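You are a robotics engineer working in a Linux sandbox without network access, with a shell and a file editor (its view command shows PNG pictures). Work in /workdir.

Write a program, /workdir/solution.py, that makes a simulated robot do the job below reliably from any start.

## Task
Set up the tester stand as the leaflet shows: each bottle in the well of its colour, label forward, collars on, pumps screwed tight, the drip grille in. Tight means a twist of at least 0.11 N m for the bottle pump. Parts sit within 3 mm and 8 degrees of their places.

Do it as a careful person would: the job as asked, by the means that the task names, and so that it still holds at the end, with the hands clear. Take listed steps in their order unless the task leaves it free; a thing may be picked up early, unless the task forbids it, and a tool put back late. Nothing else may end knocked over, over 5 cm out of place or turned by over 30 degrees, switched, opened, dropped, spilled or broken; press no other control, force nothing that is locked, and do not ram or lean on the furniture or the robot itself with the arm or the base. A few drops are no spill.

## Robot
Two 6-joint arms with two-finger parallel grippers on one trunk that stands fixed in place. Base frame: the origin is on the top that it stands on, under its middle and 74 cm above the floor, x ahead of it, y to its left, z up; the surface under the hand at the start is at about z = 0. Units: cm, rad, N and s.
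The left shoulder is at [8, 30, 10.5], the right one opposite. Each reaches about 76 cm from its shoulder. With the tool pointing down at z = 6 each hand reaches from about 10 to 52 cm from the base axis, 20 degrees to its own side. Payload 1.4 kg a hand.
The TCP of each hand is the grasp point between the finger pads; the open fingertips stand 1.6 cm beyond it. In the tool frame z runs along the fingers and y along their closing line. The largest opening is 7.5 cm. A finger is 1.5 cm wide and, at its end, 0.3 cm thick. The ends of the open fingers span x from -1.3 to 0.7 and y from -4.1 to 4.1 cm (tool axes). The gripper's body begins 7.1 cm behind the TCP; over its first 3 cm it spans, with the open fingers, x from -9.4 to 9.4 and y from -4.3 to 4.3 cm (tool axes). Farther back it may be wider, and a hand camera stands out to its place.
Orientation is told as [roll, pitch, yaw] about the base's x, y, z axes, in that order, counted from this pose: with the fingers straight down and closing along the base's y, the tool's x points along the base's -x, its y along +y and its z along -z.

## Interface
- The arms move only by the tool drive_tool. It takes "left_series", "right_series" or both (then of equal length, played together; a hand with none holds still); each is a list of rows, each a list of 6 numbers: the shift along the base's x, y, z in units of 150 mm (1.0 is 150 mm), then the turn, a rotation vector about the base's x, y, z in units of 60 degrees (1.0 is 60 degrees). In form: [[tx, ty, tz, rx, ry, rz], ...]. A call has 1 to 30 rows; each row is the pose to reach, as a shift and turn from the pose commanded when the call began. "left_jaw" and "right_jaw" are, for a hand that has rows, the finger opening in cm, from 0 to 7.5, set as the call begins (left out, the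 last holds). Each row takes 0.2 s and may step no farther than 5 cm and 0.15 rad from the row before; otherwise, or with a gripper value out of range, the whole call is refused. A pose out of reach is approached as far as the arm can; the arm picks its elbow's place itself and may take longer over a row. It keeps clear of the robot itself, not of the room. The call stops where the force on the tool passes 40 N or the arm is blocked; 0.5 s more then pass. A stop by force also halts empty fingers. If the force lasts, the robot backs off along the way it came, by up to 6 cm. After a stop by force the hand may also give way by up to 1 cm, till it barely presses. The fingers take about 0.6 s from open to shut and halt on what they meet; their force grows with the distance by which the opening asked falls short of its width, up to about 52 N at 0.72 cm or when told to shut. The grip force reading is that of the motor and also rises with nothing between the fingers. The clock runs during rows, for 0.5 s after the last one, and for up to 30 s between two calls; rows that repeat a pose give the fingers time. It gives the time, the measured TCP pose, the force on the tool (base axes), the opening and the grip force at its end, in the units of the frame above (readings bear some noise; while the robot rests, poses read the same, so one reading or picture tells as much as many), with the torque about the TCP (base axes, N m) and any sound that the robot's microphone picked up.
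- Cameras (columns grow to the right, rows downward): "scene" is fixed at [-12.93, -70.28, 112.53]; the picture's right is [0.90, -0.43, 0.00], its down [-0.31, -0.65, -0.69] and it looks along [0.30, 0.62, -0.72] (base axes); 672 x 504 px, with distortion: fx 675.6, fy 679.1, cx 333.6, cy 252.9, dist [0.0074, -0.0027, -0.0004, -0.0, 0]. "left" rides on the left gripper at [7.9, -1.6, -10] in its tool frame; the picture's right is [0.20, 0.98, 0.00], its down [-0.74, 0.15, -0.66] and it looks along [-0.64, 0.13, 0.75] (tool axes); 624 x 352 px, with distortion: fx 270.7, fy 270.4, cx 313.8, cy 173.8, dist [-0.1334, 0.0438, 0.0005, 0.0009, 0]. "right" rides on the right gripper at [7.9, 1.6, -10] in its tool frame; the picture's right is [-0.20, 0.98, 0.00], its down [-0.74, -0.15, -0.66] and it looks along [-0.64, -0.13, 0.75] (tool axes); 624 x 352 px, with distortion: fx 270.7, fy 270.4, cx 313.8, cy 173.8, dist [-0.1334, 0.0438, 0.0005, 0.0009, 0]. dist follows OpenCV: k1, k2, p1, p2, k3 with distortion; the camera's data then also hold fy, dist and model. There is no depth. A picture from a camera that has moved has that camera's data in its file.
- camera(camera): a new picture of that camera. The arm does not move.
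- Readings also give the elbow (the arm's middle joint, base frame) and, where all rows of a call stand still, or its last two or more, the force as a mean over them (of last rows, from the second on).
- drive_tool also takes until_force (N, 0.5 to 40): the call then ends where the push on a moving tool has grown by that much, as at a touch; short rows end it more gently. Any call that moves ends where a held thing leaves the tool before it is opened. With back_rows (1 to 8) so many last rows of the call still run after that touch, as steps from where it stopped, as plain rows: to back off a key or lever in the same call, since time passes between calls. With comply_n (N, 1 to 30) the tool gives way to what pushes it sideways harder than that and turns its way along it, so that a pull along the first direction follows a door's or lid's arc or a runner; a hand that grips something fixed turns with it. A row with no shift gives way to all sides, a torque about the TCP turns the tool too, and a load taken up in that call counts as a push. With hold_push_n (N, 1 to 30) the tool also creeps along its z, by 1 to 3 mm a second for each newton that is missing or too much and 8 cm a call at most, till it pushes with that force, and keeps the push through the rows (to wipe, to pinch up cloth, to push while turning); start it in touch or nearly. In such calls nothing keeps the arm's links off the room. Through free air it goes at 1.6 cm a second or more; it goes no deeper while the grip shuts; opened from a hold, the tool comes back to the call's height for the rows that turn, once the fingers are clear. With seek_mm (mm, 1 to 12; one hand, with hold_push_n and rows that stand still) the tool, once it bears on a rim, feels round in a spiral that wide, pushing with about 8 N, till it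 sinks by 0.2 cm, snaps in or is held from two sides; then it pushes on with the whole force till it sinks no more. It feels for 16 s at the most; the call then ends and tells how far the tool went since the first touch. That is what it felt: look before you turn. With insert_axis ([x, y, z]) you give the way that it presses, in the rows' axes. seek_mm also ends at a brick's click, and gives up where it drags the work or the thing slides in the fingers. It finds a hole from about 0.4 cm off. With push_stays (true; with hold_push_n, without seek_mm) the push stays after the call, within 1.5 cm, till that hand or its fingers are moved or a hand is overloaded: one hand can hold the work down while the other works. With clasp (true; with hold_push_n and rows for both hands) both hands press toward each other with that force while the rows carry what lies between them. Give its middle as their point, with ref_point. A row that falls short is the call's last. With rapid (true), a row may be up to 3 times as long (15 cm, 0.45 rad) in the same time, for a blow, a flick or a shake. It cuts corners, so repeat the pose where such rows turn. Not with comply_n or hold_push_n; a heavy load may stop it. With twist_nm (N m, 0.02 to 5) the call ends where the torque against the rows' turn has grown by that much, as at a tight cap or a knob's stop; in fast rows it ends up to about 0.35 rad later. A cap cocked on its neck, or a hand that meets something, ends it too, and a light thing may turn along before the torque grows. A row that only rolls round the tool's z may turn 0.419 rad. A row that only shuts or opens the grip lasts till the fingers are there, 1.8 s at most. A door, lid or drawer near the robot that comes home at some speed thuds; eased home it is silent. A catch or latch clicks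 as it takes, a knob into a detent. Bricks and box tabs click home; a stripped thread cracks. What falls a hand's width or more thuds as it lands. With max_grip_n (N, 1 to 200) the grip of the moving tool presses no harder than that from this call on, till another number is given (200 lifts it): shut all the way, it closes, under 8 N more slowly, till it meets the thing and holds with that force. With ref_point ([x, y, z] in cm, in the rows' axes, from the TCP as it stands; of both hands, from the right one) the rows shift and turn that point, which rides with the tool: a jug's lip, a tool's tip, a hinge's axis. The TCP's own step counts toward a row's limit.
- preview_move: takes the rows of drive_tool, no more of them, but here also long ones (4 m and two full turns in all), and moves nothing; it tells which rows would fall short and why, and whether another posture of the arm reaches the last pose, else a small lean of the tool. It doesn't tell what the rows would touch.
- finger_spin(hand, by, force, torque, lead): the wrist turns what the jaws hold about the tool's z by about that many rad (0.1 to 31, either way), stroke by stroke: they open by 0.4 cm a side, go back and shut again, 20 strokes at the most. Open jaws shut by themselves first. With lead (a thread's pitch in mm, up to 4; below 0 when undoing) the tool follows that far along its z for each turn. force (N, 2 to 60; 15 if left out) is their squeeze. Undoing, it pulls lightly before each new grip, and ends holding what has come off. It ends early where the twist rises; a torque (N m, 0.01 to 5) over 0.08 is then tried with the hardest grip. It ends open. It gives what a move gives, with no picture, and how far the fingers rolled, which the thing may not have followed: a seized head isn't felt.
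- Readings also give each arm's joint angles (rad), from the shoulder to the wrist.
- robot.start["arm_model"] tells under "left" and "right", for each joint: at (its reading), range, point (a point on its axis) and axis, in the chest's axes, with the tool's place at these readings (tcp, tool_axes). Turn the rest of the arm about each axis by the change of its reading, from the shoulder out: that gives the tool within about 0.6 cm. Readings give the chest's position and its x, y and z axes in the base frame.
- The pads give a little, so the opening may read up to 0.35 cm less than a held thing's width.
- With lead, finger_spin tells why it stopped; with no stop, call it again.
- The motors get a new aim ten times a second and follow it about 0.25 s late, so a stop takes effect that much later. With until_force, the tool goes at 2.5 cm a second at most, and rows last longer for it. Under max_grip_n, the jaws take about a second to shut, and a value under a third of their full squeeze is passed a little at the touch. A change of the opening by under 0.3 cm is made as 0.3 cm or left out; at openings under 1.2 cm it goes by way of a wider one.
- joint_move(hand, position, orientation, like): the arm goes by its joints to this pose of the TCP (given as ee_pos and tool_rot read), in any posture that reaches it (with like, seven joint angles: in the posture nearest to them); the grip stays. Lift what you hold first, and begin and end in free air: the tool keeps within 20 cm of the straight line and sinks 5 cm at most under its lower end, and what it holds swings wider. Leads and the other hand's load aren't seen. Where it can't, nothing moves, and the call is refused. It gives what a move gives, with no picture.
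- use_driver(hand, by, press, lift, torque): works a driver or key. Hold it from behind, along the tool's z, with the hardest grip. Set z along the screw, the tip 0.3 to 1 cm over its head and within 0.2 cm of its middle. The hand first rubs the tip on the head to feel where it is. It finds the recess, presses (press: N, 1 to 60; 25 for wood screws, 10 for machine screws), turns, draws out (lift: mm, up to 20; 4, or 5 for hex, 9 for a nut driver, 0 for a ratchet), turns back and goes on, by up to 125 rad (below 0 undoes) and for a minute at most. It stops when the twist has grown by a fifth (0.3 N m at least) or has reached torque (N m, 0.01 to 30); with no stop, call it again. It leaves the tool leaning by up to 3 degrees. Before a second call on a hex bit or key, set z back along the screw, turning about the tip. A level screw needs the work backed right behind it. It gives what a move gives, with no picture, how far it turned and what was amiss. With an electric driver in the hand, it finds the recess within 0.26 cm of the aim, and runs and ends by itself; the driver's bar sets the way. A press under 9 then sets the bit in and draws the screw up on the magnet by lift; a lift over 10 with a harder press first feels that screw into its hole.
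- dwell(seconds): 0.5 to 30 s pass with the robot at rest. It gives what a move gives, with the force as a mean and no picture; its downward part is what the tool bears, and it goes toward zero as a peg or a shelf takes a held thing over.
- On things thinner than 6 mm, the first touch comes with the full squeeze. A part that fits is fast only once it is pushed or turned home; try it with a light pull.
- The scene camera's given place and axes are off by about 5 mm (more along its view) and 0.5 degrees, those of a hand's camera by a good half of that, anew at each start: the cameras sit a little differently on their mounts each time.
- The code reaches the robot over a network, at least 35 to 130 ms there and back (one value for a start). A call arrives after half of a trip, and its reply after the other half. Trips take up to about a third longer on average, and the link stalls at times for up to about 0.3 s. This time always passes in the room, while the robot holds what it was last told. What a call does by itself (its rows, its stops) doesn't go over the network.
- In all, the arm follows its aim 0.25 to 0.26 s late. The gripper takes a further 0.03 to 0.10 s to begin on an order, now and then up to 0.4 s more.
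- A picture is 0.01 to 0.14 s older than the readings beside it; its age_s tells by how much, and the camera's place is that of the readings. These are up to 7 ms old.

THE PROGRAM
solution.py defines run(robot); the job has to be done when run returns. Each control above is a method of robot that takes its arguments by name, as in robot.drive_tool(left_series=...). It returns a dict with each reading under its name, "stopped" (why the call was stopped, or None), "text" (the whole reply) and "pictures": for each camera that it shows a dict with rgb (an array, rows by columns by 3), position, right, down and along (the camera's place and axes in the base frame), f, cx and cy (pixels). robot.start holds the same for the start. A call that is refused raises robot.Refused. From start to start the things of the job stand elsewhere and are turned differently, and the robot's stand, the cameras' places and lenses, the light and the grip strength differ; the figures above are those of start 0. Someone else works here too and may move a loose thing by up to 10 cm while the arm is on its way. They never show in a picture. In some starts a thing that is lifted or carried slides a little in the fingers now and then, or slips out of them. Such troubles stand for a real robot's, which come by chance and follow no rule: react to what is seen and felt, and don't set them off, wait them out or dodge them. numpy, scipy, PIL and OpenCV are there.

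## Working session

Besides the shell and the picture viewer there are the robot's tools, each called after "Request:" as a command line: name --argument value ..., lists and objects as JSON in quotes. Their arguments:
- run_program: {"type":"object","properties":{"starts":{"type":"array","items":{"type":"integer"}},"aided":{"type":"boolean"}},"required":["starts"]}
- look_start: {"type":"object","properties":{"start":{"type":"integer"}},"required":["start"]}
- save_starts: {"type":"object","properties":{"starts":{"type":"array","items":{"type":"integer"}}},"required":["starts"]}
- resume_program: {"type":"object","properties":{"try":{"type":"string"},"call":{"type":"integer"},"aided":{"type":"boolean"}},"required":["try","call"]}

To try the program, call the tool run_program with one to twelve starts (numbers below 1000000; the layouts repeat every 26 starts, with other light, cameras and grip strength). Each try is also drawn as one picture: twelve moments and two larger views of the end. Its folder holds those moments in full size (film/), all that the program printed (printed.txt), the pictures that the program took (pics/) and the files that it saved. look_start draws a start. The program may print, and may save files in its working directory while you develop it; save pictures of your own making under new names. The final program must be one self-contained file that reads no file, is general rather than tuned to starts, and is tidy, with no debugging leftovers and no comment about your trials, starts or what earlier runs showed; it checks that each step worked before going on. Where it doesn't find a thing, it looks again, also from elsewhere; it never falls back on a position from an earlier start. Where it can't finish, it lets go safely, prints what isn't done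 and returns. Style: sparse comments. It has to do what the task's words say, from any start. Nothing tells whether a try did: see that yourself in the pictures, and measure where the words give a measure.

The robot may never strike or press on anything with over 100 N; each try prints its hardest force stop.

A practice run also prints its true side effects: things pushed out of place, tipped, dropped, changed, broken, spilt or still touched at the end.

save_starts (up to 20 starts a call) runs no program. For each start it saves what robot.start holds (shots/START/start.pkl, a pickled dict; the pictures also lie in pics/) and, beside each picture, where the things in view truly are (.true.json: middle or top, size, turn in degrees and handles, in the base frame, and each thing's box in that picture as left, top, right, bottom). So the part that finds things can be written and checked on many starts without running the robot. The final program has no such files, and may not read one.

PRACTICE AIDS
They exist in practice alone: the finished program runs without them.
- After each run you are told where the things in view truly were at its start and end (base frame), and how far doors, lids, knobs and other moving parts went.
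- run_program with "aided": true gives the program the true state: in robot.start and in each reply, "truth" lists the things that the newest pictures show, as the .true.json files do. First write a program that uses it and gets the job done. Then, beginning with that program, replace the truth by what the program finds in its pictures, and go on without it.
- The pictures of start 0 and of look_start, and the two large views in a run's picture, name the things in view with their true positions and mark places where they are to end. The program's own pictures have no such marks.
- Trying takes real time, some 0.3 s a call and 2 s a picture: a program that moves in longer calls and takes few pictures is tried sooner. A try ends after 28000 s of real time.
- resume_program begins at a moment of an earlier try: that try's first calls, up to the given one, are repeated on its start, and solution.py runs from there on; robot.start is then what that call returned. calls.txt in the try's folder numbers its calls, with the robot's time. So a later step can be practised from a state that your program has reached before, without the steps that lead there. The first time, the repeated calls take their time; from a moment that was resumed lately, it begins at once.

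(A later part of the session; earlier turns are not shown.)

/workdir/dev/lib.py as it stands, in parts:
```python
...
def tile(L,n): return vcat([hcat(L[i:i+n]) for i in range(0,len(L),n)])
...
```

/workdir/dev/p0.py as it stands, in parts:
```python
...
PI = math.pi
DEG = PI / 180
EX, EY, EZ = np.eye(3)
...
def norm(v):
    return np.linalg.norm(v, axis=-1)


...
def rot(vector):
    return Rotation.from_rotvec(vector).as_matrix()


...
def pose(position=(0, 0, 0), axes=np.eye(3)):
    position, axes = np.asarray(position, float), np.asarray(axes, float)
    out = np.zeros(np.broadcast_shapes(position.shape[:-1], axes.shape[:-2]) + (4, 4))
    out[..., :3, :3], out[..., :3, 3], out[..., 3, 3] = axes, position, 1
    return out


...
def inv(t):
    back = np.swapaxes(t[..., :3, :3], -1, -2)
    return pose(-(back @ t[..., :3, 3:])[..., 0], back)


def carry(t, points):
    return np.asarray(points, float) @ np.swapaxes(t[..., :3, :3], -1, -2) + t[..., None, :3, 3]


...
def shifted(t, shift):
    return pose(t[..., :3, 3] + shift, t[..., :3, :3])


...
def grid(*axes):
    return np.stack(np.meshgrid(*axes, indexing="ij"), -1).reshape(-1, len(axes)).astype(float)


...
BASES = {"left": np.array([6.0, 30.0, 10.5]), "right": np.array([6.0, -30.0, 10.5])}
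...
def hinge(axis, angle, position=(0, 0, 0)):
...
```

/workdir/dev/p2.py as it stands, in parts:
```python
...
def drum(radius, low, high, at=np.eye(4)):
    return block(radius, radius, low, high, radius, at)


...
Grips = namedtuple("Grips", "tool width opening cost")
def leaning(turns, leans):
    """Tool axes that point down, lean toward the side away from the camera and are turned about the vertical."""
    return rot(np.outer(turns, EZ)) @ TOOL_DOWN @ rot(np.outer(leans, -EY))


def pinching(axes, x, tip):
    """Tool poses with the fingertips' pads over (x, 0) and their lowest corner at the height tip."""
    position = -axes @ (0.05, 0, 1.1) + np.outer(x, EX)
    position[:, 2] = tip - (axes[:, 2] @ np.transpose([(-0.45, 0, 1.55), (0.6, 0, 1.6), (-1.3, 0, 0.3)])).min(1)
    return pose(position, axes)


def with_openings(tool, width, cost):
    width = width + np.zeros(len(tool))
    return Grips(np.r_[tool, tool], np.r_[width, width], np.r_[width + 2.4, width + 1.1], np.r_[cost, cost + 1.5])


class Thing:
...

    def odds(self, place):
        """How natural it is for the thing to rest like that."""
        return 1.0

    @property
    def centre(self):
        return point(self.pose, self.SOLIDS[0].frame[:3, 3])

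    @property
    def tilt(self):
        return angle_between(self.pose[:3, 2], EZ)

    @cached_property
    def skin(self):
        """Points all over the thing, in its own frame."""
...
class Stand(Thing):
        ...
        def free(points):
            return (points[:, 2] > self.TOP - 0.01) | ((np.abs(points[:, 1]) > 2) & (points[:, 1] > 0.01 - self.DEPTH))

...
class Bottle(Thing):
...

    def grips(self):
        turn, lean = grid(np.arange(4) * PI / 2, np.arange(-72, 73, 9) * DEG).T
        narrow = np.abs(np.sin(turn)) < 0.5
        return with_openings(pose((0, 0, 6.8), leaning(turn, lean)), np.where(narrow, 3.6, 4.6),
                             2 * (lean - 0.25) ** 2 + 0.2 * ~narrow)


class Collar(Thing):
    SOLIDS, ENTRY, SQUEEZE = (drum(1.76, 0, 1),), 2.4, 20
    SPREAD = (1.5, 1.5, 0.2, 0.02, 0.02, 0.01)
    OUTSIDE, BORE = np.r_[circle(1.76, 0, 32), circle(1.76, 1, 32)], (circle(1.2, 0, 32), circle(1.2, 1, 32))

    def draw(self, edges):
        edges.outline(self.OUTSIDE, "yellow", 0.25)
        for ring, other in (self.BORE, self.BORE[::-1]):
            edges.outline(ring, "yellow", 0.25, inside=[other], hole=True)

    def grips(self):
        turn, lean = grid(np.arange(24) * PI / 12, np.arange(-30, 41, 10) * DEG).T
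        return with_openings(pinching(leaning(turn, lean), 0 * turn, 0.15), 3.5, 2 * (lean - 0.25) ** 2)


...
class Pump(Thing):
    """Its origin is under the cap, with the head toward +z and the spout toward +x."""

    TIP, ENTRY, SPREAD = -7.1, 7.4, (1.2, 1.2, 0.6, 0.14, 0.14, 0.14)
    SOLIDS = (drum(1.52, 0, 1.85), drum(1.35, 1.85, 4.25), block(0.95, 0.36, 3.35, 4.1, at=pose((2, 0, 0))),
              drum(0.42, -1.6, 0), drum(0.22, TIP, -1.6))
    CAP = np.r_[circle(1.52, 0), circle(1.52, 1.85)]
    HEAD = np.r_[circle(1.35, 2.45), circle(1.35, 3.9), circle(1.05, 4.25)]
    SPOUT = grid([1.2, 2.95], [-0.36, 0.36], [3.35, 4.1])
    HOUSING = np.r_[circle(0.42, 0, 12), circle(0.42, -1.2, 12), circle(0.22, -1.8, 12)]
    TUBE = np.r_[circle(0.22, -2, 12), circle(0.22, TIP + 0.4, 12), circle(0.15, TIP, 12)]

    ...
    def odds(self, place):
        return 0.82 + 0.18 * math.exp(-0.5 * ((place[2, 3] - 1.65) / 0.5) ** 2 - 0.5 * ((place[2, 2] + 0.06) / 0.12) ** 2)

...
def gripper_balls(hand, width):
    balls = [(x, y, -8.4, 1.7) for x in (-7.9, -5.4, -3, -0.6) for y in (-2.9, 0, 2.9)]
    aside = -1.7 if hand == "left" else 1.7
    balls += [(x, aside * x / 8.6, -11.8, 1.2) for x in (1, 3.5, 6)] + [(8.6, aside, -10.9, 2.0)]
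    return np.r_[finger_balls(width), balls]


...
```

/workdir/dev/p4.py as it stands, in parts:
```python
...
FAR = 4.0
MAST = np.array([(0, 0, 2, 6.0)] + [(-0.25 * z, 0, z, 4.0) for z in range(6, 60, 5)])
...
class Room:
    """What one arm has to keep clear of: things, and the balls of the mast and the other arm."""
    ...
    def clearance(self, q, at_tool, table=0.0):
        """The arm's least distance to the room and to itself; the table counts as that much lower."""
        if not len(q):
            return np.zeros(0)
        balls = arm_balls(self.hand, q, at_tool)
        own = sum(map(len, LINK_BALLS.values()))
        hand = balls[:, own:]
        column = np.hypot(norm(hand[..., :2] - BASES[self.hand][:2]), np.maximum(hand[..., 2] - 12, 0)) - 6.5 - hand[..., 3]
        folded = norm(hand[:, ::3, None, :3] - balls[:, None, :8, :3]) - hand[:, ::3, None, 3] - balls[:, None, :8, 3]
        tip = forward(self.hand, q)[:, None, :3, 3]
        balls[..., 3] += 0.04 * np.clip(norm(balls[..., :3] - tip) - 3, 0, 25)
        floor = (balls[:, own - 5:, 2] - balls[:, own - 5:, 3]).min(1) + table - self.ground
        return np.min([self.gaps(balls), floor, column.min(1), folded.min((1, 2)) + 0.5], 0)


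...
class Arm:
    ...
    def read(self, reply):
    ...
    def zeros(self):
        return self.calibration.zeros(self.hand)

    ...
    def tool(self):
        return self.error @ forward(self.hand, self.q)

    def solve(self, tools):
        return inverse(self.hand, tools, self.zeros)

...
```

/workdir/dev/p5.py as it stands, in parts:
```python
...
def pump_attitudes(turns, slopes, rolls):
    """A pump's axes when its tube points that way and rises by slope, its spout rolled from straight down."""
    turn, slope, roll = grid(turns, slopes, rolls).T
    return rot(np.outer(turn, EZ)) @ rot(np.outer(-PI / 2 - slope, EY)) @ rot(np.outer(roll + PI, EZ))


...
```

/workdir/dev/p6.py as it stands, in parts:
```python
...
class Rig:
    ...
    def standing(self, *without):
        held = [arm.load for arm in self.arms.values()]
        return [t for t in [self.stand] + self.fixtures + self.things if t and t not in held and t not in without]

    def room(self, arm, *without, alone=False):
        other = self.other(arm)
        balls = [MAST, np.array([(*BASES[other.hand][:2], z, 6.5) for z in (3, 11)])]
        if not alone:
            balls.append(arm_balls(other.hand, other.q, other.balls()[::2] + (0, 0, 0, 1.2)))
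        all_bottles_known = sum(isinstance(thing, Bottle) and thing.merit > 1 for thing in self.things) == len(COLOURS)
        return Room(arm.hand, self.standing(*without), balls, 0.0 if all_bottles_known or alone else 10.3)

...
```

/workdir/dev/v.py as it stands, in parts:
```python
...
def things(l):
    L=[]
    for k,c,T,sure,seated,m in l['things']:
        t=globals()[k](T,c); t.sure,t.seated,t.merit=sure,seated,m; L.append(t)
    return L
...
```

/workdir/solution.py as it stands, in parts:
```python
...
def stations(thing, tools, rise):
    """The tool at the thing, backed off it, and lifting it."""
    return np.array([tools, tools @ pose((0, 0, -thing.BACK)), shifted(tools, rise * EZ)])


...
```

View /tmp/m.png

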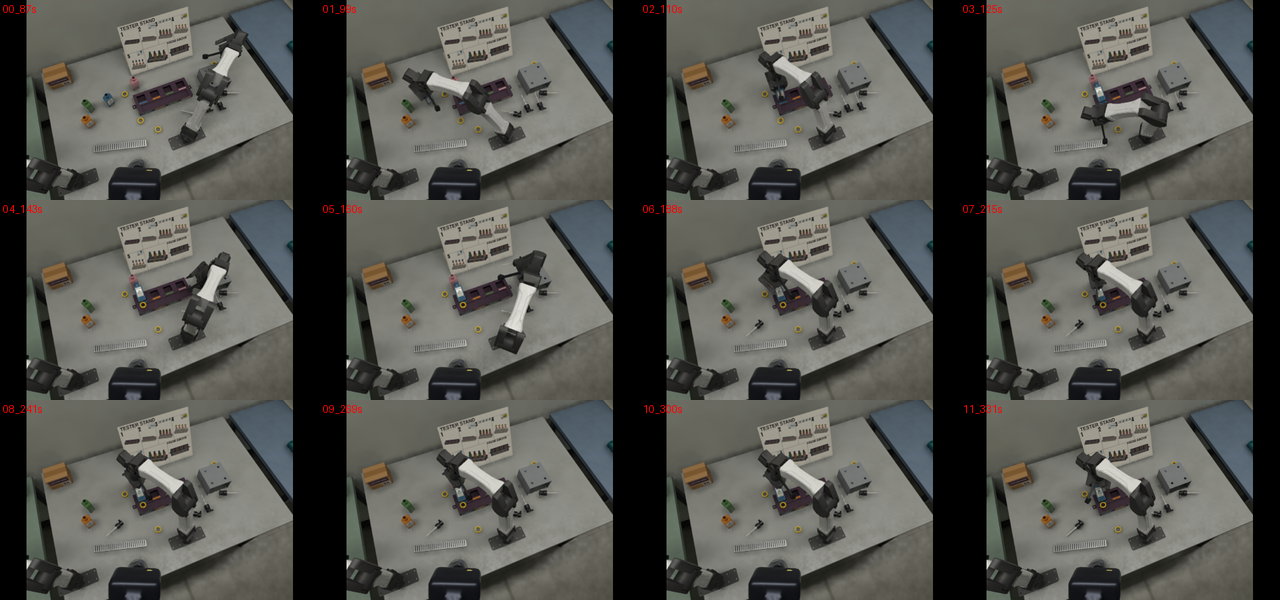

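```bash
cd /workdir && sed -n '33,48p' runs/008_start4/calls.txt | cut -c1-100; echo; sed -n '33,48p' runs/009_start4/calls.txt | cut -c1-100; wc -l runs/00[89]_start4/calls.txt; sed -n '110,118p' runs/009_start4/calls.txt; tail -2 runs/008_start4/calls.txt
```

```text
33 80.8 s camera
34 86.8 s drive_tool
35 86.9 s camera
36 92.1 s drive_tool
37 92.2 s camera
38 93.9 s drive_tool
39 94.0 s camera
40 95.3 s drive_tool
41 97.1 s drive_tool
42 98.5 s drive_tool
43 98.6 s camera
44 102.3 s drive_tool
45 102.4 s camera
46 103.9 s drive_tool
47 103.9 s camera
48 105.1 s drive_tool

33 80.8 s camera
34 86.8 s drive_tool
35 86.9 s camera
36 92.1 s drive_tool
37 92.2 s camera
38 93.9 s drive_tool
39 94.0 s camera
40 95.3 s drive_tool
41 97.1 s drive_tool
42 98.5 s drive_tool
43 98.6 s camera
44 102.5 s drive_tool
45 102.6 s camera
46 104.1 s drive_tool
47 104.1 s camera
48 105.3 s drive_tool
 114 runs/008_start4/calls.txt
 186 runs/009_start4/calls.txt
 300 total
110 177.8 s drive_tool
111 177.9 s camera
112 180.0 s drive_tool
113 181.4 s drive_tool
114 181.5 s camera
115 182.6 s drive_tool
116 185.0 s drive_tool
117 185.1 s camera
118 186.3 s drive_tool
113 181.4 s drive_tool
114 181.5 s camera
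```

```bash
cd /workdir/dev && cat > p8.py <<'E'


# ---------------------------------------------------------------- planning moves

Move = namedtuple("Move", "cost thing arm grip opening width target final")
LIFT, HOP = 3.5, 3.0


def stations(thing, tools, rise):
    """The tool at the thing, backed off it, and lifting it."""
    return np.array([tools, tools @ pose((0, 0, -thing.BACK)), shifted(tools, np.asarray(rise)[..., None] * EZ)])


def reach(arm, thing, tools, rise):
    """The postures at the stations, and what it costs to be so near the joints' ends."""
    q, margin = arm.solve(stations(thing, tools, rise))
    margin = np.where(np.abs(q - q[0]).max((0, -1)) < 1.0, margin.min(0), -1)
    return q, np.where(margin > 0.05, 0.12 / np.maximum(margin, 0.01) + 0.3 * np.maximum(np.abs(q[0, ..., 4]) - 0.9, 0), np.inf)


def tightness(room, q, opening):
    """What it costs to have so little room at the stations."""
    balls, gap = gripper_balls(room.hand, opening), np.full(q.shape[1], FAR)
    for postures in (q[0], q[1], (q[0] + q[1]) / 2, q[2], (q[0] + q[2]) / 2):
        gap[gap > 0.1] = np.minimum(gap[gap > 0.1], room.clearance(postures[gap > 0.1], balls, 0.75))
    return np.where(gap > 0.1, 0.8 / np.clip(gap, 0.1, 1.5) - 0.53, np.inf)


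def chain_costs(costs, stops, taking, lying, holding):
    """The least costs, from given ones on, of having a thing lie at each place and of having it in each hold."""
    for _ in range(3):
        holding = np.minimum(holding, (lying[:, None] + costs).min(0) + taking)
        lying = np.minimum(lying, (holding + costs).min(1) + stops)
    return lying, holding


class Planner(Lookout):
    """Chooses arms and grips, and spots on the table where a thing is put down to be taken anew."""

    def holder(self, thing):
        return next((arm for arm in self.arms.values() if arm.load is thing), None)

    def loose(self, *without):
        return [thing for thing in self.standing(self.stand, *self.fixtures, *without) if not thing.seated]

    def gaps(self, thing, places, others):
        """How far the thing would be from the others at each place."""
        points = carry(places, thing.skin)
        return Room(None, others, []).gaps(np.concatenate([points, 0 * points[..., :1]], -1))

    def spots(self, thing, count):
        """Free places on the bare table, and what each costs for being near other things."""
        cells = self.cells[self.random.integers(len(self.cells), size=6 * count)]
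        cells = cells + self.random.uniform(-1.7, 1.7, cells.shape)
        places = hinge(2, self.random.uniform(-PI, PI, len(cells)), cells * (1, 1, 0)) @ thing.resting()
        points = carry(places, thing.skin[::1 + len(thing.skin) // 16])
        out = np.array([norm(points[..., :2] - base[:2]) for base in (*BASES.values(), MAST[0])])
        places = places[self.is_bare(points).all(1) & (out.min((0, 2)) > 10) & (out[:2].mean(2).min(0) < 56)][:3 * count]
        gaps = self.gaps(thing, places, self.standing(thing))
        keep = np.flatnonzero(gaps > 1.2)[:count]
        return places[keep], 0.8 * (FAR - gaps[keep])

    def first_move(self, thing, seats, spots, spot_costs, aside):
        """The first move of the cheapest chain to a seat; room for the hand is checked only where a good chain needs it."""
        holder, arms, grips = self.holder(thing), list(self.arms.values()), thing.grips()
        if holder:
            grips = Grips(*map(np.concatenate, zip(with_openings(inv(holder.grip)[None], holder.width, np.zeros(1)), grips)))
        places, count = np.r_[[thing.pose], seats, spots], len(grips.cost)
        sizes = 1, len(seats), len(spots)
        rises = np.repeat([self.way_out(thing), thing.ENTRY + 1.2, LIFT], sizes)[:, None]
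        q, costs = zip(*(reach(arm, thing, places[:, None] @ grips.tool, rises) for arm in arms))
        q, costs = np.concatenate(q, 2), np.concatenate(costs, 1)
        costs[1:1 + len(seats)] += np.tile(thing.aiming(grips), 2)
        rooms = [self.room(arm, thing, alone=True) for arm in arms]
        taking = np.tile(HOP + grips.cost + self.random.uniform(0, min(thing.failures, 3), count), 2)
        stops = np.r_[np.inf, np.full(len(seats), np.inf), spot_costs]
        start, held = np.repeat([np.inf if holder else 0, np.inf, np.inf], sizes), np.full(2 * count, np.inf)
        if holder:
            held[arms.index(holder) * count + np.arange(2)] = grips.cost[:2]
        ends = np.repeat([np.inf, 0, 20 if aside else np.inf], sizes)
        known = np.isinf(costs)
        for _ in range(60):
            before, into = chain_costs(costs, stops, taking, start, held)
            after, onward = chain_costs(costs, stops, taking, ends, np.full(2 * count, np.inf))
            after[1:1 + len(seats)] = np.inf if aside else 0
            first = held if holder else costs[0] + taking
            totals = first + costs + after[:, None]
            i, j = np.unravel_index(totals.argmin(), totals.shape)
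            if np.isinf(totals[i, j]):
                return None
            through = costs + np.minimum(before[:, None] + onward, into + after[:, None])
            through[0, j] = through[i, j] = 0
            through[known] = np.inf
            if through.min() > totals[i, j] + 1e-6 or (known[[0, i], j].all() and i <= len(seats)):
                break
            rows, holds = np.unravel_index(np.argsort(through, axis=None)[:min(150, np.isfinite(through).sum())], costs.shape)
            known[rows, holds] = True
            for side, opening in set(zip(holds // count, grips.opening[holds % count])):
                own = (holds // count == side) & (grips.opening[holds % count] == opening)
                for level, part in ((self.level(thing), own & (rows == 0)), (0.0, own & (rows > 0))):
                    rooms[side].ground = level
                    costs[rows[part], holds[part]] += tightness(rooms[side], q[:, rows[part], holds[part]], opening)
        else:
            return None
        return Move(totals[i, j], thing, arms[j // count], *(column[j % count] for column in (grips.tool, grips.opening, grips.width)),
                    places[i], i <= len(seats))

    def level(self, thing):
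        """The table's height as the pictures of a thing on it give it."""
        return min(carry(thing.pose, thing.skin)[:, 2].min(), 0.0)

    def way_out(self, thing):
        """How far the thing has to be lifted to come free."""
        return thing.ENTRY + 1.2 if isinstance(thing, Pump) and thing.tilt < 0.5 and thing.pose[2, 3] > 6 else LIFT

    def plan(self, thing, seats, aside=False):
        """A move that brings the thing to one of the seats or nearer to it; aside, only to a spot where it can wait."""
        others = self.loose(thing)
        if not aside:
            seats = seats[self.gaps(thing, seats, others) > 0.25]
        if not len(seats):
            return None
        move = None if aside else self.first_move(thing, seats, seats[:0], [], aside)
        for _ in range(2):
            if move is None or (move.final and move.cost > 2 * HOP + 3):
                move = self.first_move(thing, seats, *self.spots(thing, 110000 // len(thing.grips().cost)), aside) or move
        if move and not self.holder(thing):
            covered = self.gaps(thing, shifted(thing.pose, np.outer([1.0, 2.0, 3.0], EZ)), others).min() < -0.1
            move = move._replace(cost=move.cost + 6 * covered + 2 * thing.failures)
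        return move
E
python - <<'E'
s=open('p2.py').read()
s=s.replace('''    def odds(self, place):
        """How natural it is for the thing to rest like that."""
        return 1.0
''','''    def odds(self, place):
        """How natural it is for the thing to rest like that."""
        return 1.0

    def resting(self):
        """Its pose when it is put down on the origin."""
        return np.eye(4)

    def aiming(self, grips):
        """What each grip costs for the view that it gives of the seat."""
        return 0 * grips.cost
''')
s=s.replace('''        return with_openings(pose((0, 0, 6.8), leaning(turn, lean)), np.where(narrow, 3.6, 4.6),
                             2 * (lean - 0.25) ** 2 + 0.2 * ~narrow)
''','''        body = with_openings(pose((0, 0, 6.5), leaning(turn, lean)), np.where(narrow, 3.6, 4.6),
                             2 * (lean - 0.25) ** 2 + 0.2 * ~narrow)
        turn, lean = grid(np.arange(18) * PI / 9, np.array([66, 80]) * DEG).T
        axes = leaning(turn, lean)
        neck = with_openings(pose(10.4 * EZ - axes @ (0.05, 0, 0.7), axes), 2.2, 4 + 0 * turn)
        return Grips(*map(np.concatenate, zip(body, neck)))
''')
s=s.replace('''        return with_openings(pinching(leaning(turn, lean), 0 * turn, 0.15), 3.5, 2 * (lean - 0.25) ** 2)
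''','''        return with_openings(pinching(leaning(turn, lean), 0 * turn, 0.1), 3.5, 2 * (lean - 0.15) ** 2)

    def aiming(self, grips):
        return 2 * np.maximum(grips.tool[:, 2, 0] * -1, 0)
''')
s=s.replace("SOLIDS, ENTRY, SQUEEZE = (drum(1.76, 0, 1),), 2.4, 20","SOLIDS, ENTRY, SQUEEZE = (drum(1.76, 0, 1),), 2.4, 45")
s=s.replace("TIP, ENTRY, SPREAD = -7.1, 7.4, (1.2","TIP, REST, ENTRY, SQUEEZE = -7.1, 10.5, 8.0, 45\n    SPREAD = (1.2")
s=s.replace('''    def grips(self):
        level = math.atan2''','''    def resting(self):
        roll = math.atan2(self.pose[2, 1], self.pose[2, 0]) if self.tilt > 0.5 else PI / 2
        axes = rot(-93 * DEG * EY) @ rot(-math.copysign(min(abs(roll), 1.75), roll) * EZ)
        return pose(1.55 * EZ + axes @ (0, 0, 1.4) * (1, 1, 0), axes)

    def grips(self):
        level = math.atan2''')
open('p2.py','w').write(s)
s=open('p4.py').read()
s=s.replace('''        floor = (balls[:, own - 5:, 2] - balls[:, own - 5:, 3]).min(1) + table - self.ground
        return np.min([self.gaps(balls), floor, column''','''        floor = (balls[:, own - 5:, 2] - balls[:, own - 5:, 3]).min(1) - self.ground
        return np.min([self.gaps(balls), floor + table * (floor > -0.05), column''')
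s=s.replace("the table counts as that much lower.","the table counts as that much farther unless it is hit.")
open('p4.py','w').write(s)
E
python - <<'E'
import sys; sys.path.insert(0,'/workdir/dev')
from lib import *
p=Pump(pose((0,0,0),pump_attitudes([1.0],[0.06],[1.35])[0])); print(p.pose, p.resting(), sep='\n')
p=Pump(pose((0,0,0),pump_attitudes([1.0],[0.06],[-1.35])[0])); print(p.pose, p.resting(), sep='\n')
g=Collar(np.eye(4)).grips(); print(g.tool[:8,2,0], Collar(np.eye(4)).aiming(g)[:8])
E
```

```text
[[ 0.828  0.153 -0.539  0.   ]
 [-0.516 -0.168 -0.84   0.   ]
 [-0.219  0.974 -0.06   0.   ]
 [ 0.     0.     0.     1.   ]]
[[ 0.009 -0.051 -0.999 -1.398]
 [-0.984 -0.178  0.     0.   ]
 [-0.178  0.983 -0.052  1.55 ]
 [ 0.     0.     0.     1.   ]]
[[-0.814  0.216 -0.539  0.   ]
 [ 0.538 -0.069 -0.84   0.   ]
 [-0.219 -0.974 -0.06   0.   ]
 [ 0.     0.     0.     1.   ]]
[[ 0.009  0.051 -0.999 -1.398]
 [ 0.984 -0.178  0.     0.   ]
 [-0.178 -0.983 -0.052  1.55 ]
 [ 0.     0.     0.     1.   ]]
[ 0.5    0.342  0.174  0.    -0.174 -0.342 -0.5   -0.643] [0.    0.    0.    0.    0.347 0.684 1.    1.286]
```

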